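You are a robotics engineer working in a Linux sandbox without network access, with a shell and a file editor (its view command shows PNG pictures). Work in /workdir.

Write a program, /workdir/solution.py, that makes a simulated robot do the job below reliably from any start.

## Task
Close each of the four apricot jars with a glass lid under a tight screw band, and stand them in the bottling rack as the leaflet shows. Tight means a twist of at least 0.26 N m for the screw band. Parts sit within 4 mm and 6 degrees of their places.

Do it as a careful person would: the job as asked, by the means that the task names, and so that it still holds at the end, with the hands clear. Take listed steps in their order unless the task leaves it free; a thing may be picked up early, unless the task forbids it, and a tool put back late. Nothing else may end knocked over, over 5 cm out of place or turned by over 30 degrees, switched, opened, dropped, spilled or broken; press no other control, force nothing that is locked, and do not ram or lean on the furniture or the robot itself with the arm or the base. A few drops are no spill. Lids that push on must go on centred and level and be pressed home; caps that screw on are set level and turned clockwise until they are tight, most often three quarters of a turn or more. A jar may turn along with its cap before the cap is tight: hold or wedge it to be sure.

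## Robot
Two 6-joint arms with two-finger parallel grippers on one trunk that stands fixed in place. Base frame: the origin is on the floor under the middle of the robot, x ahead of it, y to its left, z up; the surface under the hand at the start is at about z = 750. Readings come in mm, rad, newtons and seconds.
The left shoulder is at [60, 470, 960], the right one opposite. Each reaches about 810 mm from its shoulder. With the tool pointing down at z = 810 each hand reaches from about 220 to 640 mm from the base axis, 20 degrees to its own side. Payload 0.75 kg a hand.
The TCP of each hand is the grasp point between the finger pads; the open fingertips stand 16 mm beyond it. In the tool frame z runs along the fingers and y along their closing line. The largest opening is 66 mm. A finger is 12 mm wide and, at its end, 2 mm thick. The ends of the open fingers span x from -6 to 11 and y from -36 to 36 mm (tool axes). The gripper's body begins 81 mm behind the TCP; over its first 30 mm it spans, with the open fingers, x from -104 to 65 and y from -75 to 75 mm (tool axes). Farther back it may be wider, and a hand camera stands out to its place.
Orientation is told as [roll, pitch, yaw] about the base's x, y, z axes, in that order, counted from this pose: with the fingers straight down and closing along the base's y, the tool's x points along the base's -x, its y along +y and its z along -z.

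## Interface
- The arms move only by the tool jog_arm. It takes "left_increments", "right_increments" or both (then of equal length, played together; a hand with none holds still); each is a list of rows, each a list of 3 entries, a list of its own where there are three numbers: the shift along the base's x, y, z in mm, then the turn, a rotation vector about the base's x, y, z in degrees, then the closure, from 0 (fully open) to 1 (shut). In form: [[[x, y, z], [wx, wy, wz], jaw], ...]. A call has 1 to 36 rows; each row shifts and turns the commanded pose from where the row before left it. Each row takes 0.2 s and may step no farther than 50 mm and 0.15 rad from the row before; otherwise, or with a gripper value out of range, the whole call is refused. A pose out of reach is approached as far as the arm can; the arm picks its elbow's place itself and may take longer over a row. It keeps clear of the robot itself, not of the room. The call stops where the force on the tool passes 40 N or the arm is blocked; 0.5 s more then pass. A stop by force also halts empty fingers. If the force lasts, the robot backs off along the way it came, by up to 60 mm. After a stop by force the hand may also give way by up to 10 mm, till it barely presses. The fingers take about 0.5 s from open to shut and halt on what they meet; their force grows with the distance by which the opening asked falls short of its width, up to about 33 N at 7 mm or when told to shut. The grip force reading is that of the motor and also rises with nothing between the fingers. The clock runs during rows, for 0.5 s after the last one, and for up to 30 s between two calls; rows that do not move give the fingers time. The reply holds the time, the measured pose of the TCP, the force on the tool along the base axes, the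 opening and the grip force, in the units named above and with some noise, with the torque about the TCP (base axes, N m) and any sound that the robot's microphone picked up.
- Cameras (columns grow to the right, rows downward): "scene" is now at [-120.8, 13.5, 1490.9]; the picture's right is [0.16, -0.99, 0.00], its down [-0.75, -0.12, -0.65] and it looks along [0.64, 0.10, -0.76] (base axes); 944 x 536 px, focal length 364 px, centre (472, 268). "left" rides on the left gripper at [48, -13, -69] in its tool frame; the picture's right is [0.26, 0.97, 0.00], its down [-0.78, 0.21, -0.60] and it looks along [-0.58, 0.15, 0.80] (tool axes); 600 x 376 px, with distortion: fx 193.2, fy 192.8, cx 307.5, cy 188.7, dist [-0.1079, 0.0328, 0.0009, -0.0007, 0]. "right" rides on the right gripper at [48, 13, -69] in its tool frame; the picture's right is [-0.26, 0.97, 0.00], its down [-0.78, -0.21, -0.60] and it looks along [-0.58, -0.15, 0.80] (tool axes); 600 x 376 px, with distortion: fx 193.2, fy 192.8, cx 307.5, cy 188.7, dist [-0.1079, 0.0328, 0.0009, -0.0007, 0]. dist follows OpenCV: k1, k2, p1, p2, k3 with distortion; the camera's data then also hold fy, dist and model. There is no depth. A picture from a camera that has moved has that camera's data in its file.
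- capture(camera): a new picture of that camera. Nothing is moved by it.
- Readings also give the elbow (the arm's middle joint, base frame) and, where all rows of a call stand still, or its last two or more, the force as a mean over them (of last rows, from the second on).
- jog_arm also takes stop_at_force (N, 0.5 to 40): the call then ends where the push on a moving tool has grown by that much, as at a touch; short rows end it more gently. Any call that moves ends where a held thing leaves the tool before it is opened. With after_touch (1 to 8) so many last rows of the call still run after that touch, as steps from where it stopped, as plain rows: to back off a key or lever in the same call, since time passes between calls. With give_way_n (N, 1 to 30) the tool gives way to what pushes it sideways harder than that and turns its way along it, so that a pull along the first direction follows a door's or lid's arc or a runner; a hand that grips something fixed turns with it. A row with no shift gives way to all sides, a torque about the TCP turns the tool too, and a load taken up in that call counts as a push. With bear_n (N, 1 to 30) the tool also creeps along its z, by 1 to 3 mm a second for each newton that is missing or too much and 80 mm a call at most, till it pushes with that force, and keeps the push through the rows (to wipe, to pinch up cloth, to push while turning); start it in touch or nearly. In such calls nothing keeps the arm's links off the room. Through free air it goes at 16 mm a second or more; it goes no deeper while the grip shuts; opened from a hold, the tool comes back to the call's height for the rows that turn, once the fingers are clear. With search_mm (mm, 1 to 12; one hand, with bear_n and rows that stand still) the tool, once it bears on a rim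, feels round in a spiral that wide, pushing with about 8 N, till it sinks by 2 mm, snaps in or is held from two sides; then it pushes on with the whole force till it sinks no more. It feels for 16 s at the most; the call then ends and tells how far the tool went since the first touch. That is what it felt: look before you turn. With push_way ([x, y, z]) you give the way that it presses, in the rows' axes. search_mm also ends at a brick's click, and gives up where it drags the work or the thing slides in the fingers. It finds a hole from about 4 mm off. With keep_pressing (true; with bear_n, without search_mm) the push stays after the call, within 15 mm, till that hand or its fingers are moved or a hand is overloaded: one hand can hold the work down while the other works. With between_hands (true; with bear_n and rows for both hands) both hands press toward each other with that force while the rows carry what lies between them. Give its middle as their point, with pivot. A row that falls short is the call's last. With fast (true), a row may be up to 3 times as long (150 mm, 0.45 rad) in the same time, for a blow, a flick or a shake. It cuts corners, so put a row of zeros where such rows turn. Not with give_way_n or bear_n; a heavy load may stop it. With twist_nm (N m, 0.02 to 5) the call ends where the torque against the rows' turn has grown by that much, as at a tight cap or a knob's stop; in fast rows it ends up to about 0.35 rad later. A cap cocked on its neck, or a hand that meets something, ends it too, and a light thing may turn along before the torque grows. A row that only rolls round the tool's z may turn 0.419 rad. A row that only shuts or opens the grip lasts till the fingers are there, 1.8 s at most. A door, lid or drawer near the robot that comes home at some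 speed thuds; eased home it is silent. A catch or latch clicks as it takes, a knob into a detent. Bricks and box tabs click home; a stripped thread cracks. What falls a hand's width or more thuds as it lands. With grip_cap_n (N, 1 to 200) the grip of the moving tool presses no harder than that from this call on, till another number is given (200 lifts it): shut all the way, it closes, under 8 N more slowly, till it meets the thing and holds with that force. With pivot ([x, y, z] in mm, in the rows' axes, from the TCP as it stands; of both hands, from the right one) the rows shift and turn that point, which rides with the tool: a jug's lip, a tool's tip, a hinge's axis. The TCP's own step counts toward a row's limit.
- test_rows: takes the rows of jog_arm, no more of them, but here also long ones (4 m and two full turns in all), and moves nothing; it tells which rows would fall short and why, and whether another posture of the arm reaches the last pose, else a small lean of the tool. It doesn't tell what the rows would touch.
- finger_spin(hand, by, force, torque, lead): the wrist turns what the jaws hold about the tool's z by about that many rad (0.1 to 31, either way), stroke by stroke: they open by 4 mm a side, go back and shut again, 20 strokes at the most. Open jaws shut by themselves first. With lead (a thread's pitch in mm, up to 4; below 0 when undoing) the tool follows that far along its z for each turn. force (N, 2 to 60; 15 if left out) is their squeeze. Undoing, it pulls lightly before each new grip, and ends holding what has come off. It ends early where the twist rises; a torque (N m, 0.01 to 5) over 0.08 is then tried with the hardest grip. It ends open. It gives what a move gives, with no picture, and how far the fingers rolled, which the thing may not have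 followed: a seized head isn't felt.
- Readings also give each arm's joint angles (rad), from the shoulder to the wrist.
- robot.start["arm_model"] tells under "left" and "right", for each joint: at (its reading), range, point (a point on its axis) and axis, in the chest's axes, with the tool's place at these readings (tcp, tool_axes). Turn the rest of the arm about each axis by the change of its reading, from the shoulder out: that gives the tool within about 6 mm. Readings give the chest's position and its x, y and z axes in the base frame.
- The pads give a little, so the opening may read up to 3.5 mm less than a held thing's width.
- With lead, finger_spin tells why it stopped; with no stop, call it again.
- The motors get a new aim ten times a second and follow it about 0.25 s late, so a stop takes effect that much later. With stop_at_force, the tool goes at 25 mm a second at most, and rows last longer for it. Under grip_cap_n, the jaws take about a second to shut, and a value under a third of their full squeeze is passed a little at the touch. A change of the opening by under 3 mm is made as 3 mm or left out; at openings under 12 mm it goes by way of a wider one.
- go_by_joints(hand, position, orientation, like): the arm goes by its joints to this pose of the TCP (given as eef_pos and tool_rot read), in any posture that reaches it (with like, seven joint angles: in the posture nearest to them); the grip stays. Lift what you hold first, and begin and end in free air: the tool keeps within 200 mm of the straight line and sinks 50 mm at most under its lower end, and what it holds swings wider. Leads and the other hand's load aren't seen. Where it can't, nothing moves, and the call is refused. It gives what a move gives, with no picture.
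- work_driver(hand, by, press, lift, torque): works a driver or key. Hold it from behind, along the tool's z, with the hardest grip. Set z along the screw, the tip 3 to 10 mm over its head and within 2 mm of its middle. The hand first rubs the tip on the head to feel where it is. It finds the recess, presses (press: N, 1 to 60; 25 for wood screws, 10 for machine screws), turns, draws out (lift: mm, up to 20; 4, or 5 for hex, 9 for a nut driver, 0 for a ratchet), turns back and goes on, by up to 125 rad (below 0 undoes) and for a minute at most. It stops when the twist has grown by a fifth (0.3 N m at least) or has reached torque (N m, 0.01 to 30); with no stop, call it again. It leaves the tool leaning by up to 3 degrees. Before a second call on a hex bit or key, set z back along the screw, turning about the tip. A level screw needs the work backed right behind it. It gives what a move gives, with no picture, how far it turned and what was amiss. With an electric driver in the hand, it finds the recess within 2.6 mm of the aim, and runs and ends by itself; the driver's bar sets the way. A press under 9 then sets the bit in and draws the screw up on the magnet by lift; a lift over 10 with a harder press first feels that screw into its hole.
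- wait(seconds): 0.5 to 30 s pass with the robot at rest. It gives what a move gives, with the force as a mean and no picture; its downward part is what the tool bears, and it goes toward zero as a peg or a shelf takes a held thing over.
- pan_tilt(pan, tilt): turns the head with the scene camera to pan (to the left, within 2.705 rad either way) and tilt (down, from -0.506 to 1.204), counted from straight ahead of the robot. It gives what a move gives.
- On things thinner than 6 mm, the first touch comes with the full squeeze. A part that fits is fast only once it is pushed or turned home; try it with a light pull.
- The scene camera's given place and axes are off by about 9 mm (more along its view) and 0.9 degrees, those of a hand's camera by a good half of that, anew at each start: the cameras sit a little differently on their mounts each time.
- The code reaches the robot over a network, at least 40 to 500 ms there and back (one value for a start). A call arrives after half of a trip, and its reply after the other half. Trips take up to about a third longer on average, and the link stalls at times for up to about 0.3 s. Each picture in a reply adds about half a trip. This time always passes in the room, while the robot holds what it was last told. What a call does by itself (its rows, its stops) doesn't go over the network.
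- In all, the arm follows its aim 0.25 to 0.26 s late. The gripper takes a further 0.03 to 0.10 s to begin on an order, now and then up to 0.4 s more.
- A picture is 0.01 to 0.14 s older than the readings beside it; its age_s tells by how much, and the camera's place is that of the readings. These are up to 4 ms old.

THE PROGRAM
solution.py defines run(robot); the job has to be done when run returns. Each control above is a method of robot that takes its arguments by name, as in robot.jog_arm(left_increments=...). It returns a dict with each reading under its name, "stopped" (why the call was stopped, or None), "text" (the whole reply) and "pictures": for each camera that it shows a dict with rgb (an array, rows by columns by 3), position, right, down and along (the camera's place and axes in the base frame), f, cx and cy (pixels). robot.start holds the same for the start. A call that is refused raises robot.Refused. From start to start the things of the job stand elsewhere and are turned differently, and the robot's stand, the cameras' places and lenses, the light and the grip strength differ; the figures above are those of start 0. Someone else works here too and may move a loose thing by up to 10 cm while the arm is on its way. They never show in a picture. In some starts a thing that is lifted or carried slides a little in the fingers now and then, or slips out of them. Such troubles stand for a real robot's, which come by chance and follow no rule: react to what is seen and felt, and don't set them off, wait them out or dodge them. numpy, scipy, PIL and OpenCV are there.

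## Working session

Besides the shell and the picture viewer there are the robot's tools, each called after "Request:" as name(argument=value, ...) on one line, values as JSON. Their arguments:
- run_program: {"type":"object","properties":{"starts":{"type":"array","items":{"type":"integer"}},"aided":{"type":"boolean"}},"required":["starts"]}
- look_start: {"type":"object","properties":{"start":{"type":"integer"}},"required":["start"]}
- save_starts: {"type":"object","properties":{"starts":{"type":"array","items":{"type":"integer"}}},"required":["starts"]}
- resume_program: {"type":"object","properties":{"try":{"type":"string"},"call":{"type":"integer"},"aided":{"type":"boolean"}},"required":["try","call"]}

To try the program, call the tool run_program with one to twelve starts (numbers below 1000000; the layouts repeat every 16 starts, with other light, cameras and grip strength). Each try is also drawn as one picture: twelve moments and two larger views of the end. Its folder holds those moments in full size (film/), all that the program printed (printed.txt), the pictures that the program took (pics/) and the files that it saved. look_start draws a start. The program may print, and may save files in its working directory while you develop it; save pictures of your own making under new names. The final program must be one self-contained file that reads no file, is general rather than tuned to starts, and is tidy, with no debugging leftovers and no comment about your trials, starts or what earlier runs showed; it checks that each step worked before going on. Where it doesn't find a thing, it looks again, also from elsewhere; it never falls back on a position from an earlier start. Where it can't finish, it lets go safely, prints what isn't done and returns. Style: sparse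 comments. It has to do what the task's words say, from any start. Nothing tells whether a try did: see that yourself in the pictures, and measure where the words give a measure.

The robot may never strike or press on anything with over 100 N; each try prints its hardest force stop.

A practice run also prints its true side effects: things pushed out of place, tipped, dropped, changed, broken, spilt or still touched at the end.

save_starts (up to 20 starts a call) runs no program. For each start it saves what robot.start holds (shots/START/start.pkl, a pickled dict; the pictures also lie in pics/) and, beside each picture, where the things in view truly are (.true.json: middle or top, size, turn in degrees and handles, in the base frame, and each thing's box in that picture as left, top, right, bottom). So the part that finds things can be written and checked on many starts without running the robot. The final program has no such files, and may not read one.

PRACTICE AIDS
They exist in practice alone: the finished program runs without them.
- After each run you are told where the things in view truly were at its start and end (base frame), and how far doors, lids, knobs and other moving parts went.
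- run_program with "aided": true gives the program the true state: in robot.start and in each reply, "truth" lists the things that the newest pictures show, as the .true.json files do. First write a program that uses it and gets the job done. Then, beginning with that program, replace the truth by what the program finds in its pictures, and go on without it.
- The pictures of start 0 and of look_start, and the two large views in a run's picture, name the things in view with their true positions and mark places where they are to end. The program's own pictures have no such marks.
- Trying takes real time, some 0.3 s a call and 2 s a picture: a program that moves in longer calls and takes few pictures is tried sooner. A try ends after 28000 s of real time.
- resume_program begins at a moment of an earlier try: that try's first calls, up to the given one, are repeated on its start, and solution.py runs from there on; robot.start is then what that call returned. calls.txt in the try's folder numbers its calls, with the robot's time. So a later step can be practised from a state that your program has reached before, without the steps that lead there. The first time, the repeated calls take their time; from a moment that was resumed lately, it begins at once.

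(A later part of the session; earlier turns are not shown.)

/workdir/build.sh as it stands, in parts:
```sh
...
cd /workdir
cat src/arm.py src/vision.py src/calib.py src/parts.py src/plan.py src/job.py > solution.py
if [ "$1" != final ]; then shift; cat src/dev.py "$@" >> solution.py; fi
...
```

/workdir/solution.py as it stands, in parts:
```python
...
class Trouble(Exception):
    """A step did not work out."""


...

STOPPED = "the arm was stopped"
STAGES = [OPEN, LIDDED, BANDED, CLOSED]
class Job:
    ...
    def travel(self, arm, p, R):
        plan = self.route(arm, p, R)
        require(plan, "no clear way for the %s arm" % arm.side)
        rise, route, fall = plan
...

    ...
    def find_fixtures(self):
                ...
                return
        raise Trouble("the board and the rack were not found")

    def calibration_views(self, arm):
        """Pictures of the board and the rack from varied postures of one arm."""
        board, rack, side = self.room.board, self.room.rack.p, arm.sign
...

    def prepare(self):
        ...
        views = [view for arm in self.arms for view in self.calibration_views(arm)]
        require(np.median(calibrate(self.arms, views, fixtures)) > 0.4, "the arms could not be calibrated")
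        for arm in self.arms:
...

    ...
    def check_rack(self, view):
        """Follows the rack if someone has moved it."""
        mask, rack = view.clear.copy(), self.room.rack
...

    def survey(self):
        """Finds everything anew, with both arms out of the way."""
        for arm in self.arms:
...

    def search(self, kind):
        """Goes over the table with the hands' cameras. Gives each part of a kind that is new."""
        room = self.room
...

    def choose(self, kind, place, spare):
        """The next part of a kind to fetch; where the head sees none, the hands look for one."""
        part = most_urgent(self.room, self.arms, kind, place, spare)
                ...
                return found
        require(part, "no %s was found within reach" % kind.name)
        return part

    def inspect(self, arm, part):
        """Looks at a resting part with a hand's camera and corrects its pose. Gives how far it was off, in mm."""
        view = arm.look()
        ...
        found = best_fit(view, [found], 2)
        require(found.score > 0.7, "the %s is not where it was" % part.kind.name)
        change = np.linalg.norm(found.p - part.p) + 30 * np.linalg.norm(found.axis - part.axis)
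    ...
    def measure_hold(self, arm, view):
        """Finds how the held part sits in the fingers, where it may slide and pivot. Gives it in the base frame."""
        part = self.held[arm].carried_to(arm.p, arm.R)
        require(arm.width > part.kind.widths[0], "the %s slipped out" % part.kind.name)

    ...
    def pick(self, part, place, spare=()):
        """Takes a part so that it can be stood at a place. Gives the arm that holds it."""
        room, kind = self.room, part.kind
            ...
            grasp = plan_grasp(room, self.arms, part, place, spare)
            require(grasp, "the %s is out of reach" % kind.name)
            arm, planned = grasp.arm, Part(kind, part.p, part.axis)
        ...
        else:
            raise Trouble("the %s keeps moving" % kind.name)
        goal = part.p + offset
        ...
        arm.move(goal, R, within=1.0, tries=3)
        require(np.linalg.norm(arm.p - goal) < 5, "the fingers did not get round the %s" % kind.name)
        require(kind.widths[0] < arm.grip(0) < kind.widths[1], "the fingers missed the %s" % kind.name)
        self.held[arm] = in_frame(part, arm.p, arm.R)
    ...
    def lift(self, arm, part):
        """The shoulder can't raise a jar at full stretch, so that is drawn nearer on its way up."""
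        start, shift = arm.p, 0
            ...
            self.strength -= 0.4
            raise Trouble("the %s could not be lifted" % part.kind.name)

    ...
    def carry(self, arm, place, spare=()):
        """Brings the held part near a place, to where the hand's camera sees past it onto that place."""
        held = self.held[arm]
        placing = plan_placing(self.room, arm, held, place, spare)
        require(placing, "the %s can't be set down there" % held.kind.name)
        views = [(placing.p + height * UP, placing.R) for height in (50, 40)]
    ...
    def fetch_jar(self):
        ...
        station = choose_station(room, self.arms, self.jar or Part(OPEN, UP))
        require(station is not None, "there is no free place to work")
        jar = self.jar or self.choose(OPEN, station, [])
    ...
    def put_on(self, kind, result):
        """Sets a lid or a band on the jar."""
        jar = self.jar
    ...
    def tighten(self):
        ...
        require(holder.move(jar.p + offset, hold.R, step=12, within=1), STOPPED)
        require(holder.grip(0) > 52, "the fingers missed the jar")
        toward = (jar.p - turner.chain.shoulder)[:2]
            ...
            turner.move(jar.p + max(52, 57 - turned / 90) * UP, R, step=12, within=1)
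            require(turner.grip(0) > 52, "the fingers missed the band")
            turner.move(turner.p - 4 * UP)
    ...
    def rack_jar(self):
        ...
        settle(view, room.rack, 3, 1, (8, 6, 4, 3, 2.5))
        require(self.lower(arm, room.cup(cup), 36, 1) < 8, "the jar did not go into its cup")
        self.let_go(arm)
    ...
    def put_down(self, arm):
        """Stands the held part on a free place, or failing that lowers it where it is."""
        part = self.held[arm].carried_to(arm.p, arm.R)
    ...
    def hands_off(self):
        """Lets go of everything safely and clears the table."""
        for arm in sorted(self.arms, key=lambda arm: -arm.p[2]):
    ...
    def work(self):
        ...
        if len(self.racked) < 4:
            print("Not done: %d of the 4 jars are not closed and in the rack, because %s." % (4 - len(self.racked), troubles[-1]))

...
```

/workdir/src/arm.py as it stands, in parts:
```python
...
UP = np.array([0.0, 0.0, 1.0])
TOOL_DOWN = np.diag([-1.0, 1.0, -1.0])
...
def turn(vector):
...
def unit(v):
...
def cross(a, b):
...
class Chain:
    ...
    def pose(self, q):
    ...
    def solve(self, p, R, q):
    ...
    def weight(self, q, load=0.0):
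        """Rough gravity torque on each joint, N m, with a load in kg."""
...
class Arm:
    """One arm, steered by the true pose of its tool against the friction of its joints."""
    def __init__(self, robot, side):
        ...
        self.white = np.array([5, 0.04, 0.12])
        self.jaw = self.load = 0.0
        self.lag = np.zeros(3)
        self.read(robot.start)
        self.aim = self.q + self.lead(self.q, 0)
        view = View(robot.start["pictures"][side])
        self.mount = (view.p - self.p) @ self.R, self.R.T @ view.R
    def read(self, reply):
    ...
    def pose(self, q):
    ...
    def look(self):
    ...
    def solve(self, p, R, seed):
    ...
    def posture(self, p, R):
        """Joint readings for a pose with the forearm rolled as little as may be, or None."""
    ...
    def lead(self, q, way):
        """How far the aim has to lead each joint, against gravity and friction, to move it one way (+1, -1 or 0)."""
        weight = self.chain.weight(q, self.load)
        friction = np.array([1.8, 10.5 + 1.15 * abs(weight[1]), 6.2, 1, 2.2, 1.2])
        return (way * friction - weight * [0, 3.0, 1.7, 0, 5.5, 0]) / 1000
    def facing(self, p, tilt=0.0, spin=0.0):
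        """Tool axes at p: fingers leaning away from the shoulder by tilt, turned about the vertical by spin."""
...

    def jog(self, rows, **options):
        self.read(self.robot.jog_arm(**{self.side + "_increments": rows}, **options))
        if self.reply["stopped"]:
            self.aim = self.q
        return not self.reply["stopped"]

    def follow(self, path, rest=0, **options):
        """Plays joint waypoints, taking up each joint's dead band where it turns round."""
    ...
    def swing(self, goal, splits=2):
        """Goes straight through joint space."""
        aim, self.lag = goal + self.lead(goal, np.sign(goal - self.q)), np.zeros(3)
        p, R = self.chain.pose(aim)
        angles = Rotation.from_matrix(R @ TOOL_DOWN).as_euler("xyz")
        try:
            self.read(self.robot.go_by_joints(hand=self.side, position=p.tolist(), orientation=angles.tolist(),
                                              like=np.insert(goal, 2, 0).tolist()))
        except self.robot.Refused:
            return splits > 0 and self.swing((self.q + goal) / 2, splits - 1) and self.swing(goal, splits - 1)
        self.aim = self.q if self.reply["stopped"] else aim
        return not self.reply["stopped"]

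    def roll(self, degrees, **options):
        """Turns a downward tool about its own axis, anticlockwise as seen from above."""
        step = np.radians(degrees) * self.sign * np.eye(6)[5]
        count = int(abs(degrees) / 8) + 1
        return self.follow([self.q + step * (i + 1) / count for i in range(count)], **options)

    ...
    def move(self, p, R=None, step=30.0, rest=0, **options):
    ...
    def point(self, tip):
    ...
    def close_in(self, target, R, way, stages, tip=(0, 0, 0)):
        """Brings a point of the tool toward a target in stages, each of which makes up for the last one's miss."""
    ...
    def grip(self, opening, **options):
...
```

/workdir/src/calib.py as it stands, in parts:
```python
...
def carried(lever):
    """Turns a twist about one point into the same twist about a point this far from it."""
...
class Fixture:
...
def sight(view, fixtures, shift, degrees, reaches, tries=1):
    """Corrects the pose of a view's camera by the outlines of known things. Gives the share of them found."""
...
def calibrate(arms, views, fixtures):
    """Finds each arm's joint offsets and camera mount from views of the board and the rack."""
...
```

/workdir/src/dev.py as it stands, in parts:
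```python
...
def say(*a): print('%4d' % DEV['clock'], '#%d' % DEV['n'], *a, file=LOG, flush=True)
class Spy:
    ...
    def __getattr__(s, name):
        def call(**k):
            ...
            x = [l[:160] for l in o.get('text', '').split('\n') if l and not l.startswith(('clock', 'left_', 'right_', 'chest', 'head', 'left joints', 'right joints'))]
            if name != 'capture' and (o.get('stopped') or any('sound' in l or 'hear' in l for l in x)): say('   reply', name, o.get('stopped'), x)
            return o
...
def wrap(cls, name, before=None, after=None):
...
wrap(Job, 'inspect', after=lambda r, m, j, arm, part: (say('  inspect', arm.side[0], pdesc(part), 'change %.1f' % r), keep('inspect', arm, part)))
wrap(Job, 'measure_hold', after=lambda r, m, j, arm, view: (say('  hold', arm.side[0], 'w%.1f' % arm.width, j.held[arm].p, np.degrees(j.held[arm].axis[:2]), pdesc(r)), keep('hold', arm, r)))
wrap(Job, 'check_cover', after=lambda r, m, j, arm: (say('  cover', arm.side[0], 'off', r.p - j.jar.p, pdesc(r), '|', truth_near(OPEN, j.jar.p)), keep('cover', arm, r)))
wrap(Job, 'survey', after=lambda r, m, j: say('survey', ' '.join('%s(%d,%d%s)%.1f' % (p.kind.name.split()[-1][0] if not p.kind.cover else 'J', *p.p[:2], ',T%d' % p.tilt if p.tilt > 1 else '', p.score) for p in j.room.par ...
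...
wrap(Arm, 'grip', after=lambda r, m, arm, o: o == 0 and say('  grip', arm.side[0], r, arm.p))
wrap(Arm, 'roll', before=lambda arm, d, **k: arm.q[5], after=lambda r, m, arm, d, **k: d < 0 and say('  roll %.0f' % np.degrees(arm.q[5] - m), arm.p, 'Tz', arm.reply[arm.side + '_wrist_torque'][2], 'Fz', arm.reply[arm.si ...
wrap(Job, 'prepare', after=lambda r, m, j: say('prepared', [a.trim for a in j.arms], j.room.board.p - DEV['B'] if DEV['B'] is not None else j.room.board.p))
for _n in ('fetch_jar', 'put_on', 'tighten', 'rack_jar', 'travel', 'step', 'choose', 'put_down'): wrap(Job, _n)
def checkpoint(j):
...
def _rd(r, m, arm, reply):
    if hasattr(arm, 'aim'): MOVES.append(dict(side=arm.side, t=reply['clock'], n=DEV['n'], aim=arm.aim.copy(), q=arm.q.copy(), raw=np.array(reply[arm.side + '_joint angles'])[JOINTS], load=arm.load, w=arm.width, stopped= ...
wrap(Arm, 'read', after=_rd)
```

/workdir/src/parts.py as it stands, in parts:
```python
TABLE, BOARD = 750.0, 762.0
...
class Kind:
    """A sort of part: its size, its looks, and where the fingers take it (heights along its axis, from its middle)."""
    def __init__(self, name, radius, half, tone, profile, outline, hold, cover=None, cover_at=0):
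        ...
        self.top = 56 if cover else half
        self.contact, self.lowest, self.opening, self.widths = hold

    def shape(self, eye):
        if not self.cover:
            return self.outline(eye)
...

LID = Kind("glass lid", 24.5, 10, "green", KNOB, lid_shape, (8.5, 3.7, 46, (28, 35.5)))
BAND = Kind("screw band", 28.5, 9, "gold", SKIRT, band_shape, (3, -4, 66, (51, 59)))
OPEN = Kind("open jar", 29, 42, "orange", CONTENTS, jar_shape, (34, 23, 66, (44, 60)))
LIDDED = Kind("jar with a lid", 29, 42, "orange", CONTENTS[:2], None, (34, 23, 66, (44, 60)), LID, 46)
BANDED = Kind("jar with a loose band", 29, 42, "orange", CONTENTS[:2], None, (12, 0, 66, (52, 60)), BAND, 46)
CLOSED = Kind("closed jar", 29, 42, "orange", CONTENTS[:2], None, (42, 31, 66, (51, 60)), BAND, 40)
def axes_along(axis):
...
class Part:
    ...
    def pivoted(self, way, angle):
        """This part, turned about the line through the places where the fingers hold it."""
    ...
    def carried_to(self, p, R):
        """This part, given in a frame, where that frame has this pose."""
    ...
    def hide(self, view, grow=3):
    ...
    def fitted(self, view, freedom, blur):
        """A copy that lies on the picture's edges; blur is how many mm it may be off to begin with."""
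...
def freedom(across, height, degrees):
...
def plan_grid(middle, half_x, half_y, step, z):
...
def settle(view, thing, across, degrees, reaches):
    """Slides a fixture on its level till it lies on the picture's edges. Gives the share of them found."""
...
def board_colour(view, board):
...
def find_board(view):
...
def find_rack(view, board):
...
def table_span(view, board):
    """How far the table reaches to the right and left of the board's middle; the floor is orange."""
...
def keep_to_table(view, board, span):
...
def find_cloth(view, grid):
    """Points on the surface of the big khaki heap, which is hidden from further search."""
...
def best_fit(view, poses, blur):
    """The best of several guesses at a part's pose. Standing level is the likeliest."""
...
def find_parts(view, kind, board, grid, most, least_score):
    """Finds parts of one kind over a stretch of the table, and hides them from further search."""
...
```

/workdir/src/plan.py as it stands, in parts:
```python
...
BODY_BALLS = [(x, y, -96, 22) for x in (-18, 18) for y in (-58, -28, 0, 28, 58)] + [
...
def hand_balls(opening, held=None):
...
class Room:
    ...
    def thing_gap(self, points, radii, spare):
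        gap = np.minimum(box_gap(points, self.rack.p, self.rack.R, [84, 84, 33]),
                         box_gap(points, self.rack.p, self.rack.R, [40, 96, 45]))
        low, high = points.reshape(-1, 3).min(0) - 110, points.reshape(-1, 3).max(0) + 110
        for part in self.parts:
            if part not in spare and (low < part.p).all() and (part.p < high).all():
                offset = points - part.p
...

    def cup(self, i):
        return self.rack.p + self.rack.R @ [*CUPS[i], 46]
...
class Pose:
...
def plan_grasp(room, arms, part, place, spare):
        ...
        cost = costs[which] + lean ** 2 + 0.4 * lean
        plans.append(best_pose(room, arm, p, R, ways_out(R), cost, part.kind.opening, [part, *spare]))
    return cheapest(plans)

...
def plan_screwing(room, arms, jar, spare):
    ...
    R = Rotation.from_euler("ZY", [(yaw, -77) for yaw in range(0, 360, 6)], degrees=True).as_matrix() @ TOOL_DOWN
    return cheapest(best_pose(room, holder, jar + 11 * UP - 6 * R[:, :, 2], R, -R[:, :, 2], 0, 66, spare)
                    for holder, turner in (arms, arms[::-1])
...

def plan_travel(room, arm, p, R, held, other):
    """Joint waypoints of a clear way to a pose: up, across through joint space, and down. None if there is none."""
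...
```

View /tmp/a.png

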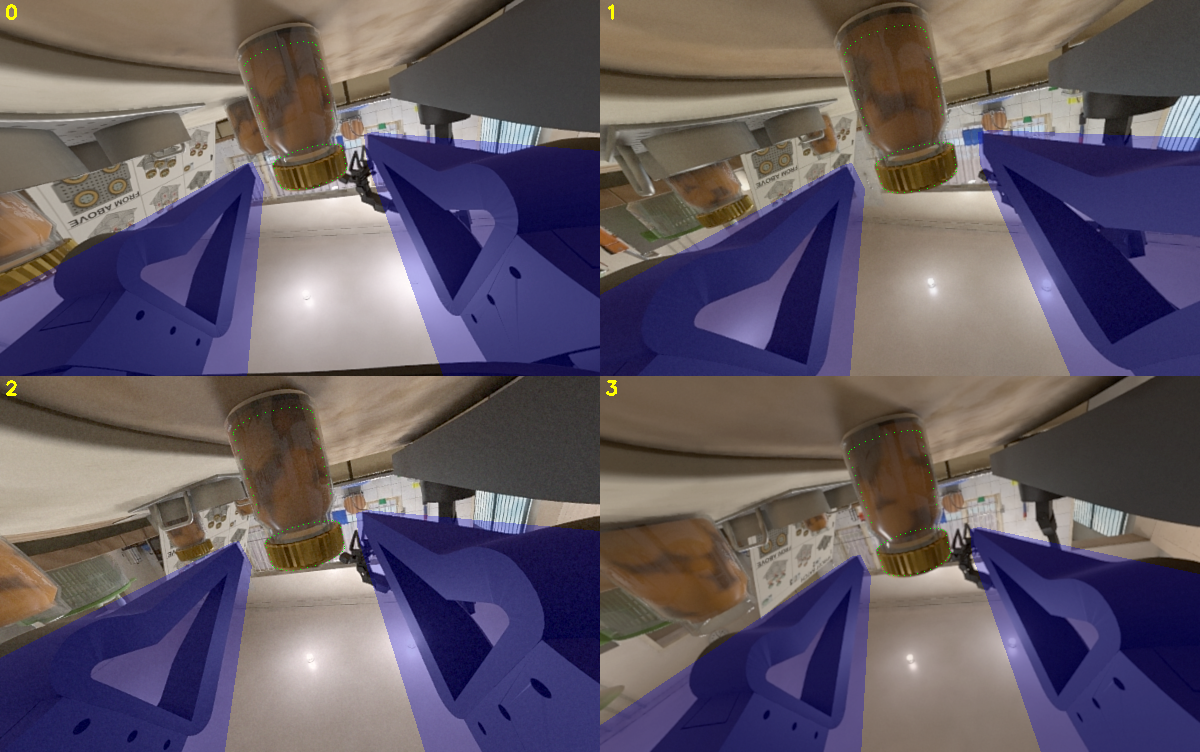

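```bash
cd /workdir; rm -rf old/src_c; cp -r src old/src_c
python3 - <<'E'
import re
def sub(f,a,b,n=1):
    s=open(f).read(); assert s.count(a)>=1,(f,a); open(f,'w').write(s.replace(a,b) if n==0 else s.replace(a,b,n))
A='src/arm.py'
sub(A,"""        self.jaw = self.load = 0.0
        self.lag = np.zeros(3)
""","""        self.partner = self.held = None
        self.jaw, self.lag = 0.0, np.zeros(3)
""")
sub(A,"""        weight = self.chain.weight(q, self.load)
""","""        weight = self.chain.weight(q, self.held.kind.mass if self.held else 0)
""")
sub(A,"""    def jog(self, rows, **options):
        self.read(self.robot.jog_arm(**{self.side + "_increments": rows}, **options))
        if self.reply["stopped"]:
            self.aim = self.q
        return not self.reply["stopped"]
""","""    def order(self, control, **arguments):
        """Runs one of the robot's controls. Gives whether it ran to its end."""
        reply = control(**arguments)
        for arm in (self, self.partner):
            arm.read(reply)
        if reply["stopped"]:
            self.aim = self.q
        return not reply["stopped"]

    def jog(self, rows, **options):
        return self.order(self.robot.jog_arm, **{self.side + "_increments": rows}, **options)
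""")
sub(A,"""        aim, self.lag = goal + self.lead(goal, np.sign(goal - self.q)), np.zeros(3)
        p, R = self.chain.pose(aim)
        angles = Rotation.from_matrix(R @ TOOL_DOWN).as_euler("xyz")
        try:
            self.read(self.robot.go_by_joints(hand=self.side, position=p.tolist(), orientation=angles.tolist(),
                                              like=np.insert(goal, 2, 0).tolist()))
        except self.robot.Refused:
            return splits > 0 and self.swing((self.q + goal) / 2, splits - 1) and self.swing(goal, splits - 1)
        self.aim = self.q if self.reply["stopped"] else aim
        return not self.reply["stopped"]
""","""        aim, self.lag = goal + self.lead(goal, np.sign(goal - self.q)), np.zeros(3)
        p, R = self.chain.pose(aim)
        angles = Rotation.from_matrix(R @ TOOL_DOWN).as_euler("xyz")
        if not self.follow([self.q + 0.02 * (goal - self.q)]):
            return False
        before, self.aim = self.aim, aim
        try:
            return self.order(self.robot.go_by_joints, hand=self.side, position=p.tolist(), orientation=angles.tolist(),
                              like=np.insert(goal, 2, 0).tolist())
        except self.robot.Refused:
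            self.aim = before
            return splits > 0 and self.swing((self.q + goal) / 2, splits - 1) and self.swing(goal, splits - 1)
""")
P='src/parts.py'
sub(P,"""        self.contact, self.lowest, self.opening, self.widths = hold
""","""        self.contact, self.lowest, self.opening, self.widths = hold
        self.depth = self.top - self.lowest
        self.mass = 0.25 if tone == "orange" else 0.0
""")
sub(P,"(8.5, 3.7, 46, (28, 35.5))","(7.5, 2.7, 46, (28, 35.5))")
sub(P,"jar_shape, (34, 23, 66, (44, 60)))","jar_shape, BY_THE_BODY)")
sub(P,"None, (34, 23, 66, (44, 60)), LID, 46)","None, BY_THE_BODY, LID, 46)")
sub(P,"None, (12, 0, 66, (52, 60)), BAND, 46)","None, BY_THE_BODY, BAND, 46)")
sub(P,"LID = Kind(","BY_THE_BODY = 11, -1, 66, (46, 61)\nLID = Kind(")
L='src/plan.py'
sub(L,"""                         box_gap(points, self.rack.p, self.rack.R, [40, 96, 45]))
""","""                         box_gap(points, self.rack.p, self.rack.R, [40, 96, 45]))
        behind_board = (points - self.board.p) @ self.board.R @ [0.9, 0, -0.42] - 170
        gap = np.minimum(gap, np.maximum(-behind_board, TABLE + 60 - points[..., 2]))
""")
sub(L,"""        plans.append(best_pose(room, arm, p, R, ways_out(R), cost, part.kind.opening, [part, *spare]))
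""","""        under = [other for other in spare if np.linalg.norm((other.p - part.p)[:2]) < 30]
        plans.append(best_pose(room, arm, p, R, ways_out(R), cost, part.kind.opening, [part, *under], part.kind.depth + 42))
""")
sub(L,"jar + 11 * UP - 6 * R[:, :, 2]","jar + 11 * UP - 3 * R[:, :, 2]")
s=open(L).read(); i=s.index("def plan_travel")
s=s[:i]+'''def plan_travel(room, arm, p, R, lifts=(0, 35, 70, 110, 160)):
    """A clear way to a pose: how far to rise, joint waypoints across, and how far to come down. None if there is none."""
    balls, goal = hand_balls(arm.width, arm.held), arm.posture(p, R)
    if goal is None:
        return None
    other_balls = np.array(BODY_BALLS, float)
    in_the_way = arm.partner.p + other_balls[:, :3] @ arm.partner.R.T

    def gaps_along(route):
        path = np.vstack([np.linspace(a, b, int(np.abs(b - a).max() / 0.04) + 3) for a, b in zip(route, route[1:])])
        places, axes = map(np.array, zip(*map(arm.pose, path)))
        points = places[:, None] + balls[:, :3] @ axes.transpose(0, 2, 1)
        apart = np.linalg.norm(points[:, :, None] - in_the_way, axis=-1) - balls[:, 3:] - other_balls[:, 3]
        gaps = np.minimum(np.minimum(*room.gaps(places, axes, balls)), apart.min((1, 2)))
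        return gaps, np.linalg.norm(points - points[0], axis=-1).max(1), np.linalg.norm(points - points[-1], axis=-1).max(1)

    def shortfall(route):
        gaps, gone, to_go = gaps_along(route)
        return (np.minimum(np.minimum(gaps[0] + 0.25 * gone, gaps[-1] + 0.25 * to_go), 30) - gaps).max()

    def above(q, p, R):
        raised = [(lift, *arm.solve(p + lift * UP, R, q)) for lift in lifts[1:]]
        return [(0, q)] + [(lift, q) for lift, q, found in raised if found]

    best = np.inf, None
    choices = [(rise + fall + 500 * arch, rise, fall, [first, *[(first + last) / 2 - [0, arch, 0, 0, 0, 0]] * (arch > 0), last])
               for rise, first in above(arm.q, arm.p, arm.R) for fall, last in above(goal, p, R) for arch in (0, 0.15, 0.35)]
    for effort, rise, fall, route in sorted(choices, key=lambda choice: choice[0]):
        if effort >= best[0]:
            break
        short = shortfall(route)
        if short < 14 and effort + 40 * max(short - 2, 0) < best[0]:
            best = effort + 40 * max(short - 2, 0), (rise, route[1:], fall)
    return best[1]
'''
open(L,'w').write(s)
E
cat > src/job.py <<'E'


class Trouble(Exception):
    """A step did not work out."""


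def require(condition, trouble):
    if not condition:
        raise Trouble(trouble)


STOPPED = "the arm was stopped"
STAGES = [OPEN, LIDDED, BANDED, CLOSED]
TIGHT = 0.4


class Job:
    def __init__(self, robot):
        self.robot = robot
        self.arms = left, right = Arm(robot, "left"), Arm(robot, "right")
        left.partner, right.partner = right, left
        self.room = self.eye = self.jar = self.askew = None
        self.racked = set()
        self.strength = 10.5

    def travel(self, arm, p, R):
        for _ in range(4):
            plan = plan_travel(self.room, arm, p, R)
            require(plan, "no clear way for the %s arm" % arm.side)
            rise, route, fall = plan
            top = arm.p + rise * UP
            require(not rise or arm.move(top, rest=1), STOPPED)
            if arm.p[2] > top[2] - 8:
                break
        else:
            raise Trouble("the %s arm could not rise" % arm.side)
        for goal in route:
            require(arm.swing(goal), STOPPED)
        require(not fall or arm.move(p, R), STOPPED)

    def park(self, arm):
        p = arm.chain.shoulder + [250, 120 * arm.sign, 40]
        if np.linalg.norm(arm.p - p) < 40:
            return
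        if self.room:
            self.travel(arm, p, arm.facing(p))
        else:
            require(arm.swing(arm.posture(p, arm.facing(p))), STOPPED)

    def scene_view(self):
        time.sleep(0.25)
        view = View(self.robot.capture(camera="scene")["pictures"]["scene"])
        if self.eye:
            view.p, view.R = self.eye
            view.balance(board_colour(view, self.room.board))
        return view

    def find_fixtures(self):
        for pan, tilt in ((0, 0.85), (0.25, 0.75), (-0.25, 0.75), (0, 0.95)):
            self.robot.pan_tilt(pan=pan, tilt=tilt)
            view = self.scene_view()
            board, board_share = find_board(view)
            rack, rack_share = find_rack(view, board)
            if min(board_share, rack_share) > 0.45:
                self.room, self.eye = Room(board, rack), (view.p, view.R)
                self.room.span = table_span(view, board)
                return
        raise Trouble("the board and the rack were not found")

    def calibration_views(self, arm):
        """Pictures of the board and the rack from varied postures of one arm."""
        board, rack, side = self.room.board, self.room.rack.p, arm.sign
        corner, far, near = (board.p + board.R @ [x, y * side, 0] for x, y in ((-110, 300), (100, 300), (-150, 60)))
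        views = []
        for target, tilt, spin, z in ((corner, 0, 0, 925), (far, 20, 0, 915), (corner, 15, -70, 930), (rack, 25, -70, 930),
                                      (near, 0, -130, 925), (rack, 0, 0, 1010), (rack, 30, 0, 915), (rack, 25, 70, 930),
                                      (near, 0, 135, 920), (rack, 48, 20, 915), (rack, 65, 0, 915)):
            R = arm.facing(target, tilt, spin * side)
            ray, eye = R @ [-0.28, 0.07 * side, 0.96], R @ arm.mount[0]
            p = target - eye + ray * max((z - target[2] + eye[2]) / ray[2], -330) * [1, 1, 0]
            p[2] = z
            inward = unit((arm.chain.shoulder - p) * [1, 1, 0])
            p = next((p + s * inward for s in range(0, 400, 20) if arm.posture(p + s * inward, R) is not None), None)
            if p is not None and self.room.clearance(arm, p, R) > 20 and plan_travel(self.room, arm, p, R):
                self.travel(arm, p, R)
                views.append(arm.look())
        self.park(arm)
        return views

    def prepare(self):
        self.room = self.eye = None
        for arm in self.arms:
            self.park(arm)
        self.find_fixtures()
        self.survey()
        fixtures = [self.room.board, self.room.rack]
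        views = [view for arm in self.arms for view in self.calibration_views(arm)]
        require(np.median(calibrate(self.arms, views, fixtures)) > 0.4, "the arms could not be calibrated")
        for arm in self.arms:
            arm.read(arm.reply)
        view = self.scene_view()
        sight(view, fixtures, 12, 1, (12, 8, 6, 4, 3, 2.5), 10)
        self.eye = view.p, view.R

    def in_rack(self):
        return [Part(CLOSED, self.room.cup(i)) for i in self.racked]

    def check_rack(self, view):
        """Follows the rack if someone has moved it."""
        mask, rack = view.clear.copy(), self.room.rack
        for jar in self.in_rack():
            jar.hide(view)
        share = settle(view, Fixture(rack_shape, rack.p, rack.R), 2, 1, (3, 2.5))
        if share < 0.35:
            view.clear = mask.copy()
            found, better = find_rack(view, self.room.board)
            if better > share + 0.1 and np.linalg.norm(found.p - rack.p) > 6:
                self.room.rack = found
        view.clear = mask

    def survey(self):
        """Finds everything anew, with both arms out of the way."""
        for arm in self.arms:
            self.park(arm)
        room, view = self.room, self.scene_view()
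        grid = plan_grid([room.board.p[0] - 40, room.board.p[1]], 320, 640, 4, BOARD)
        keep_to_table(view, room.board, room.span)
        room.cloth = find_cloth(view, grid)
        self.check_rack(view)
        room.parts = self.in_rack()
        for jar in room.parts:
            jar.hide(view)
        if self.jar:
            here = best_fit(view, [self.jar], 6)
            if here.score < 0.6 or np.linalg.norm(here.p - self.jar.p) > 10:
                found = find_parts(view, self.jar.kind, room.board, grid, 1, 0.6) if self.jar.kind.cover else []
                self.jar, self.askew = found[0] if found else None, None
        if self.jar:
            room.parts.append(self.jar)
            self.jar.hide(view)
        stage = STAGES.index(self.jar.kind) if self.jar else -1
        missing = {kind: 4 - len(self.racked) - (stage >= used) for kind, used in ((OPEN, 0), (BAND, 2), (LID, 1))}
        for least_score in (1.0, 0.6):
            for kind in missing:
                found = find_parts(view, kind, room.board, grid, missing[kind], least_score)
                missing[kind] -= len(found)
                room.parts += found

    def search(self, kind):
        """Goes over the table with the hands' cameras. Gives each part of a kind that is new."""
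        room = self.room
        for arm in self.arms:
            for x, y, spin in ((330, 100, 0), (500, 150, 0), (450, 400, -50), (400, 450, 30), (260, 200, -70)):
                p = np.array([x, y * arm.sign, 950.0])
                R = arm.facing(p, 10, spin * arm.sign)
                if not plan_travel(room, arm, p, R):
                    continue
                self.travel(arm, p, R)
                view = arm.look()
                keep_to_table(view, room.board, room.span)
                for part in room.parts:
                    part.hide(view)
                for part in find_parts(view, kind, room.board, plan_grid(p, 260, 260, 4, BOARD), 2, 0.9):
                    if part.p[0] < room.board.p[0] + 260:
                        yield part
            self.park(arm)

    def choose(self, kind, place, spare):
        """The next part of a kind to fetch; where the head sees none, the hands look for one."""
        part = most_urgent(self.room, self.arms, kind, place, spare)
        for found in () if part else self.search(kind):
            self.room.parts.append(found)
            if plan_grasp(self.room, self.arms, found, place, spare):
                return found
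        require(part, "no %s was found within reach" % kind.name)
        return part

    def inspect(self, arm, part):
        """Looks at a resting part with a hand's camera and corrects its pose. Gives how far it was off, in mm."""
        view = arm.look()
        if arm.held:
            self.measure_hold(arm, view).hide(view)
        found = best_fit(view, [part], 7)
        if found.score < 1.2:
            grid = plan_grid(part.p, 111, 111, 3, self.room.level_at(part.p))
            mask = view.clear.copy()
            for neighbour in self.room.parts:
                if neighbour is not part and neighbour.kind.tone == part.kind.tone:
                    neighbour.hide(view)
            found = max([found] + find_parts(view, part.kind, self.room.board, grid, 1, 0.6), key=lambda guess: guess.score)
            view.clear = mask
        found = best_fit(view, [found], 2)
        require(found.score > 0.7, "the %s is not where it was" % part.kind.name)
        change = np.linalg.norm(found.p - part.p) + 30 * np.linalg.norm(found.axis - part.axis)
        part.p, part.axis, part.score = found.p, found.axis, found.score
        return change

    def check_hold(self, arm):
        require(arm.width > arm.held.kind.widths[0], "the %s slipped out" % arm.held.kind.name)

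    def measure_hold(self, arm, view):
        """Finds how the held part sits in the fingers, where it may slide and pivot. Gives it in the base frame."""
        self.check_hold(arm)
        part = arm.held.carried_to(arm.p, arm.R)

        def fit(guess, slide, degrees, blur, doubt):
            about_pads = np.kron(np.eye(2), arm.R.T) @ carried(guess.kind.contact * guess.axis)
            play = np.array([slide, 0.5, slide, 0.3, np.radians(degrees) * LEVER, 0.3])
            found = guess.fitted(view, about_pads.T @ np.diag(play ** -2) @ about_pads, blur)
            found.score -= doubt
            return found

        guesses = [fit(part, 0.25, 0.1, 2, 0), fit(part, 3, 0.1, 6, 0.06)]
        guesses += [fit(part.pivoted(arm.R[:, 1], angle), 2, 6, 4, 0.12) for angle in np.radians(np.arange(-30, 31, 10))]
        found = max(guesses, key=lambda guess: guess.score)
        if found.score > 0.7:
            arm.held, part = in_frame(found, arm.p, arm.R), found
        return part

    def approach(self, part, place, spare):
        """Brings a hand just over a part, looking twice. Gives the grasp."""
        kind = part.kind
        for _ in range(4):
            grasp = plan_grasp(self.room, self.arms, part, place, spare)
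            require(grasp, "the %s is out of reach" % kind.name)
            arm, planned = grasp.arm, Part(kind, part.p, part.axis)
            self.park(arm.partner)
            if abs(arm.width - kind.opening) > 2:
                arm.grip(kind.opening)
            self.travel(arm, grasp.p + (kind.depth + 42) * grasp.way, grasp.R)
            if self.inspect(arm, part) > 9:
                continue
            swivel = turn(cross(planned.axis, part.axis))
            offset, R = swivel @ (grasp.p - planned.p), swivel @ grasp.R
            require(arm.close_in(part.p + offset, R, grasp.way, [kind.depth + 14]), STOPPED)
            if self.inspect(arm, part) < 5:
                return Pose(arm, part.p + offset, R, grasp.way, 0)
            arm.move(arm.p + 30 * grasp.way)
        raise Trouble("the %s keeps moving" % kind.name)

    def pick(self, part, place, spare=()):
        """Takes a part so that it can be stood at a place. Gives the arm that holds it."""
        kind, grasp = part.kind, self.approach(part, place, spare)
        arm = grasp.arm
        require(arm.close_in(grasp.p, grasp.R, grasp.way, np.linspace(kind.depth + 4, 0, 3 + (kind.depth > 30))), STOPPED)
        require(np.linalg.norm(arm.p - grasp.p) < 6, "the fingers did not get round the %s" % kind.name)
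        for _ in range(3):
            if arm.grip(0) < kind.widths[1] or kind is not LID:
                break
            arm.grip(kind.opening)
            arm.move(arm.p + 2.5 * part.axis, rest=2)
        require(kind.widths[0] < arm.width < kind.widths[1], "the fingers missed the %s" % kind.name)
        arm.held = in_frame(part, arm.p, arm.R)
        arm.held.p[1] = 0
        self.room.parts.remove(part)
        self.lift(arm, part)
        self.measure_hold(arm, arm.look())
        return arm

    def lift(self, arm, part):
        """The shoulder can't raise a jar at full stretch, so that is drawn nearer on its way up."""
        start, shift = arm.p, 0
        needed = 48 * (abs(arm.chain.weight(arm.q)[1]) - self.strength) * (part.kind in STAGES)
        inward = unit((arm.chain.shoulder - part.p) * [1, 1, 0])
        for share, angle in [(s, a) for s in (0.4, 0.6, 0.8, 1) for a in np.radians([55, -55, 40, -40, 20, -20, 0])]:
            way = turn(UP * angle) @ inward * share * needed / np.cos(angle)
            if needed > 0 and self.room.thing_gap(part.p - 30 * UP + np.outer([0.5, 0.75, 1], way), 29, ()).min() > 8:
                shift = way
        require(arm.move(start + shift + 35 * UP, step=12 if needed > 0 else 20, rest=1), STOPPED)
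        if arm.p[2] < start[2] + 12:
            self.strength -= 0.4
            raise Trouble("the %s could not be lifted" % part.kind.name)

    def carry(self, arm, place, spare=()):
        """Brings the held part near a place, to where the hand's camera sees past it onto that place."""
        kind = arm.held.kind
        placing = plan_placing(self.room, arm, arm.held, place, spare)
        require(placing, "the %s can't be set down there" % kind.name)
        views = [(placing.p + height * UP, placing.R) for height in (56, 46)]
        if kind in (LID, BAND):
            lean = np.arccos(-placing.R[2, 2])
            axes = [placing.R @ turn([0, -max(np.radians(tilt) - lean, 0), 0]) for tilt in (20, 30, 10, 40)]
            views = [(place - R @ [38, 0, 68], R) for R in axes]
        for p, R in views:
            if plan_travel(self.room, arm, p, R):
                return self.travel(arm, p, R)
        raise Trouble("no clear way for the %s" % kind.name)

    def lower(self, arm, place, stages):
        """Brings the held part upright and in line at these heights over a place. Gives how far it is off at the last."""
        R = axes_along(arm.R @ arm.held.axis).T @ arm.R
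        require(arm.close_in(place, R, UP, stages, arm.held.p), STOPPED)
        self.check_hold(arm)
        return arm.point(arm.held.p) - place - stages[-1] * UP

    def let_go(self, arm):
        kind = arm.held.kind if arm.held else OPEN
        arm.grip(min(66, kind.opening + 6))
        arm.held = None
        way = ways_out(arm.R[None])[0]
        any(arm.move(arm.p + length * way, step=20) for length in (max(42, kind.depth + 28), kind.depth + 5))

    def fetch_jar(self):
        room = self.room
        station = choose_station(room, self.arms, self.jar or Part(OPEN, UP))
        require(station is not None, "there is no free place to work")
        jar = self.jar or self.choose(OPEN, station, [])
        arm = self.pick(jar, station)
        self.carry(arm, station)
        self.measure_hold(arm, arm.look())
        self.lower(arm, station, (20, 6, -2))
        self.let_go(arm)
        self.jar = Part(jar.kind, station)
        room.parts.append(self.jar)
        self.inspect(arm, self.jar)

    def put_on(self, kind, result):
        """Sets a lid or a band on the jar."""
        jar = self.jar
        arm = self.pick(self.choose(kind, jar.p + 46 * UP, [jar]), jar.p + 46 * UP, [jar])
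        for _ in range(3):
            self.carry(arm, jar.p + 46 * UP, [jar])
            if self.inspect(arm, jar) < 15:
                break
        self.lower(arm, jar.p + 46 * UP, (36, 20, 10, -1) if kind is LID else (38, 24, 14, -1))
        self.let_go(arm)
        jar.kind = result
        self.find_cover(arm)

    def find_cover(self, arm):
        view, cover = arm.look(), self.jar.cover()
        return max((cover.fitted(view, freedom(5, 3, 6), blur) for blur in (3, 8)), key=lambda guess: guess.score)

    def centre_on_cover(self, arm):
        cover = self.find_cover(arm)
        require(cover.score > 0.45 and np.linalg.norm(cover.p - self.jar.cover().p) < 15, "the jar is not where it was")
        self.jar.p = np.r_[cover.p[:2], self.jar.p[2]]

    def hold_jar(self):
        """Takes the jar from the side. Gives that hand's pose."""
        jar = self.jar
        hold = plan_screwing(self.room, self.arms, jar.p, [jar])
        holder, offset = hold.arm, hold.p - jar.p
        holder.grip(66)
        self.travel(holder, hold.p + 60 * hold.way + 10 * UP, hold.R)
        self.centre_on_cover(holder)
        require(holder.close_in(jar.p + offset, hold.R, hold.way, (44, 24, 8, 0)), STOPPED)
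        require(holder.grip(0) > 52, "the fingers missed the jar")
        return hold

    def twist(self, arm):
        """The torque with which a downward tool turns clockwise."""
        return -arm.reply[arm.side + "_wrist_torque"][2]

    def stroke(self, arm):
        """Turns the gripped band clockwise by up to a third of a turn. Gives whether it is tight."""
        end = arm.q[5] - arm.sign * np.radians(120)
        while np.degrees(arm.q[5] - end) * arm.sign > 10:
            if arm.roll(np.degrees(end - arm.q[5]) * arm.sign, twist_nm=0.5):
                break
            for degrees in (2, 4, 6):
                arm.roll(-degrees, rest=3)
                if self.twist(arm) > TIGHT:
                    return True
        return False

    def screw(self, arm):
        """Turns the band till it is tight. Gives how far it went, in degrees."""
        start, turned = arm.q[5], 0
        while turned < 900:
            require(arm.grip(0) > 52, "the fingers missed the band")
            arm.move(arm.p - (2 if turned else 3) * UP)
            tight = self.stroke(arm)
            turned += np.degrees(start - arm.q[5]) * arm.sign
            arm.roll(0.1)
            arm.grip(66)
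            if tight:
                return turned
            arm.roll(np.degrees(start - arm.q[5]) * arm.sign)
        raise Trouble("the band does not get tight")

    def tighten(self):
        jar, hold = self.jar, self.hold_jar()
        holder, turner = hold.arm, hold.arm.partner
        toward = (jar.p - turner.chain.shoulder)[:2]
        clear = np.degrees(np.arctan2(*-hold.way[1::-1]) - np.arctan2(*toward[::-1]))
        R = turner.facing(jar.p, 0, np.clip((clear + 180) % 360 - 180, -100, 100) + 60)
        turner.grip(66)
        self.travel(turner, jar.p + 100 * UP, R)
        self.centre_on_cover(turner)
        require(turner.close_in(jar.p + 57 * UP, R, UP, (22, 10, 0)), STOPPED)
        self.screw(turner)
        turner.move(turner.p + 48 * UP, step=20)
        jar.kind = CLOSED
        self.find_cover(turner)
        holder.grip(66)
        holder.move(holder.p + 55 * hold.way, step=20)
        self.park(turner)

    def rack_jar(self):
        room, jar = self.room, self.jar
        cup = min(set(range(4)) - self.racked)
        arm = self.pick(jar, room.cup(cup))
        self.carry(arm, room.cup(cup))
        view = arm.look()
        self.measure_hold(arm, view).hide(view)
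        for other in self.in_rack():
            other.hide(view)
        settle(view, room.rack, 3, 1, (8, 6, 4, 3, 2.5))
        self.lower(arm, room.cup(cup), (48, 40, 34))
        require(self.lower(arm, room.cup(cup), [16])[2] < 7, "the jar did not go into its cup")
        self.lower(arm, room.cup(cup), [-1])
        self.let_go(arm)
        jar.p = room.cup(cup)
        room.parts.append(jar)
        self.find_cover(arm)
        self.racked.add(cup)
        self.jar = None

    def step(self):
        self.survey()
        jar = self.jar
        if jar and jar.kind is CLOSED:
            self.rack_jar()
        elif not jar or jar.tilt > 5 or not plan_screwing(self.room, self.arms, jar.p, [jar]):
            self.fetch_jar()
        elif jar.kind is OPEN:
            self.put_on(LID, LIDDED)
        elif jar.kind is LIDDED:
            self.put_on(BAND, BANDED)
        else:
            self.tighten()

    def put_down(self, arm):
        """Stands the held part on a free place, or failing that lowers it where it is."""
        part = arm.held.carried_to(arm.p, arm.R)
        if part.p[2] - part.kind.half > self.room.level_at(part.p) + 8:
            try:
                arm.move(arm.p + 25 * UP, step=12)
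                place = choose_rest(self.room, arm, arm.held)
                require(place is not None, "there is no free place")
                self.carry(arm, place)
                self.lower(arm, place, (20, 6, -2))
            except Trouble:
                arm.move([*arm.p[:2], BOARD + 16], stop_at_force=12)
        if self.jar and arm.held.kind is self.jar.kind:
            self.jar = Part(self.jar.kind, arm.point(arm.held.p))
            self.jar.p[2] = self.room.level_at(self.jar.p) + self.jar.kind.half

    def hands_off(self):
        """Lets go of everything safely and clears the table."""
        self.arms[0].order(self.robot.wait, seconds=0.5)
        for arm in sorted(self.arms, key=lambda arm: -arm.p[2]):
            if arm.held and arm.width > arm.held.kind.widths[0]:
                self.put_down(arm)
            if arm.held or arm.p[2] < 900:
                self.let_go(arm)
        for arm in self.arms:
            for _ in range(3):
                try:
                    self.park(arm)
                    break
                except Trouble:
                    inward = unit((arm.chain.shoulder - arm.p) * [1, 1, 0])
                    any(arm.move(arm.p + 40 * UP + back * inward) for back in (10, 40))

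    def work(self):
        ready, troubles, in_a_row = False, [], 0
        while len(self.racked) < 4 and len(troubles) < 16 and in_a_row < 5:
            try:
                if not ready:
                    self.prepare()
                    ready = True
                self.room.whim = 0.25 * in_a_row
                self.step()
                in_a_row = 0
            except (Trouble, self.robot.Refused) as trouble:
                troubles.append(trouble)
                in_a_row += 1
                self.hands_off()
        self.hands_off()
        if len(self.racked) < 4:
            print("Not done: %d of the 4 jars are not closed and in the rack, because %s." % (4 - len(self.racked), troubles[-1]))


def run(robot):
    Job(robot).work()
E
python3 - <<'E'
def sub(f,a,b,n=1):
    s=open(f).read(); assert s.count(a)>=1,(f,a); open(f,'w').write(s.replace(a,b) if n==0 else s.replace(a,b,n))
sub('/workdir/src/plan.py',"""    def cup(self, i):""","""    def clearance(self, arm, p, R):
        return np.min(self.gaps(p[None], R[None], hand_balls(arm.width, arm.held)))

    def cup(self, i):""")
sub('/workdir/src/arm.py',"""    def roll(self, degrees, **options):""","""    def roll(self, degrees, rest=0, **options):""")
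sub('/workdir/src/arm.py',"""for i in range(count)], **options)""","""for i in range(count)], rest, **options)""")
D='/workdir/src/dev.py'
sub(D,"j.held[arm]","arm.held",0)
sub(D,"check_cover","find_cover",0)
sub(D,"load=arm.load","load=arm.held.kind.mass if arm.held else 0")
sub(D,"wrap(Job, 'let_go', before=lambda j, arm, *a: arm.held and arm.held.carried_to(arm.p, arm.R), after=lambda r, m, j, arm, *a: None)\n","")
sub(D,"say('  lowered', arm.side[0], 'miss', arm.held.carried_to(arm.p, arm.R).p - place,","say('  lowered', arm.side[0], a[0][-1], 'miss', r, 'lag', arm.lag,")
sub(D,"before=lambda arm, d, **k: arm.q[5]","before=lambda arm, d, **k: arm.q[5]")
sub(D,"say('  roll %.0f' % np.degrees(arm.q[5] - m), arm.p,","say('  roll %.0f: %.1f lag %.1f' % (d, np.degrees(arm.q[5] - m), np.degrees(arm.aim[5] - arm.q[5])), arm.p,")
sub(D,"'choose', 'put_down')","'choose', 'put_down', 'approach', 'hold_jar', 'screw', 'carry', 'lift')")
sub(D,"if name != 'capture' and (o.get('stopped') or any('sound' in l or 'hear' in l for l in x)): say('   reply', name, o.get('stopped'), x)","if name != 'capture' and (o.get('stopped') or any('sound' in l or 'hear' in l for l in x)): say('   reply', name, str(o.get('stopped'))[:90], [l for l in x if 'sound' in l or 'hear' in l])")
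open(D,'a').write("""wrap(Arm, 'close_in', after=lambda r, m, arm, target, R, way, stages, tip=(0, 0, 0): not arm.held and stages[-1] == 0 and say('  closed in', arm.side[0], 'miss', arm.p - target, 'lag', arm.lag, 'lean %.0f' % np.degrees(np.arccos(-arm.R[2, 2]))))
""")
E
cat tplan.py
```

```text
from lib import *
from lay import things
D=pickle.load(open('runs/017_start37/cal.pkl','rb')); rb=Rb(dict(D['start'],pictures=D['first'])); arms=[Arm(rb,'left'),Arm(rb,'right')]
def room_of(s):
    T=things(s); B=np.array(tr(T,'board')[0]['centre'])+[0,0,6.]
    room=Room(Fixture(board_shape,B,LEVEL),Fixture(rack_shape,B-[15,0,0],LEVEL))
    for n,k in (('jar',OPEN),('lid',LID),('band',BAND)):
        for t in tr(T,n):
            p=np.array(t['centre']); ax=UP
            if t['tilt']>2:
                out=over_board(room.board,p)[1]; ax=turn(cross(UP,out)*np.radians(t['tilt']))@UP
                if k is OPEN and s%16==13: ax=np.array([0.05,-1.,0])*(1 if s==13 else -1)
            room.parts.append(Part(k,p,unit(ax)))
    g=plan_grid(B+[21,-514,0],120,80,20,0).reshape(-1,3); d=np.minimum(130-abs(g[:,0]-B[0]-21),90-abs(g[:,1]-B[1]+514)); g[:,2]=TABLE+np.minimum(20+1.2*d,115); room.cloth=g
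    return room
def desc(g,part):
    if not g: return 'NONE(%d,%d,T%d)'%(*part.p[:2],part.tilt)
    return '%s%.1f/p%d'%(g.arm.side[0],g.cost,np.degrees(np.arccos(np.clip(-g.R[:,2]@part.axis,-1,1))))+('T%d'%part.tilt if part.tilt>2 else '')
for s in map(int,sys.argv[1:]):
    room=room_of(s); out=''; t=time.time()
    for cup in CUPS:
        jars=[p for p in room.parts if p.kind is OPEN]
        if not jars: break
        st=choose_station(room,arms,Part(OPEN,[0,0,0]))
        if st is None: out+=' NO STATION'; break
        h=plan_screwing(room,arms,st,[]); out+=' | (%d,%d %s%.1f)'%(*st[:2],h.arm.side[0],h.cost); jar=None
        for k,dz in ((OPEN,0),(LID,46),(BAND,46)):
            L=[p for p in room.parts if p.kind is k]
            if not L: continue
            p=most_urgent(room,arms,k,st+UP*dz,[jar]) or L[0]; g=plan_grasp(room,arms,p,st+UP*dz,[jar]); out+=' '+desc(g,p); room.parts.remove(p)
            if k is OPEN: jar=Part(CLOSED,st); room.parts.append(jar)
        c=room.rack.p+[*cup,46]; g=plan_grasp(room,arms,jar,c,[]); out+=' '+desc(g,jar); jar.p=c
    print(s,'t%.0f'%(time.time()-t),out)  File "<stdin>", line 19
    """Runs one of the robot's controls. Gives whether it ran to its end."""
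                            ^
SyntaxError: unterminated string literal (detected at line 19)
```

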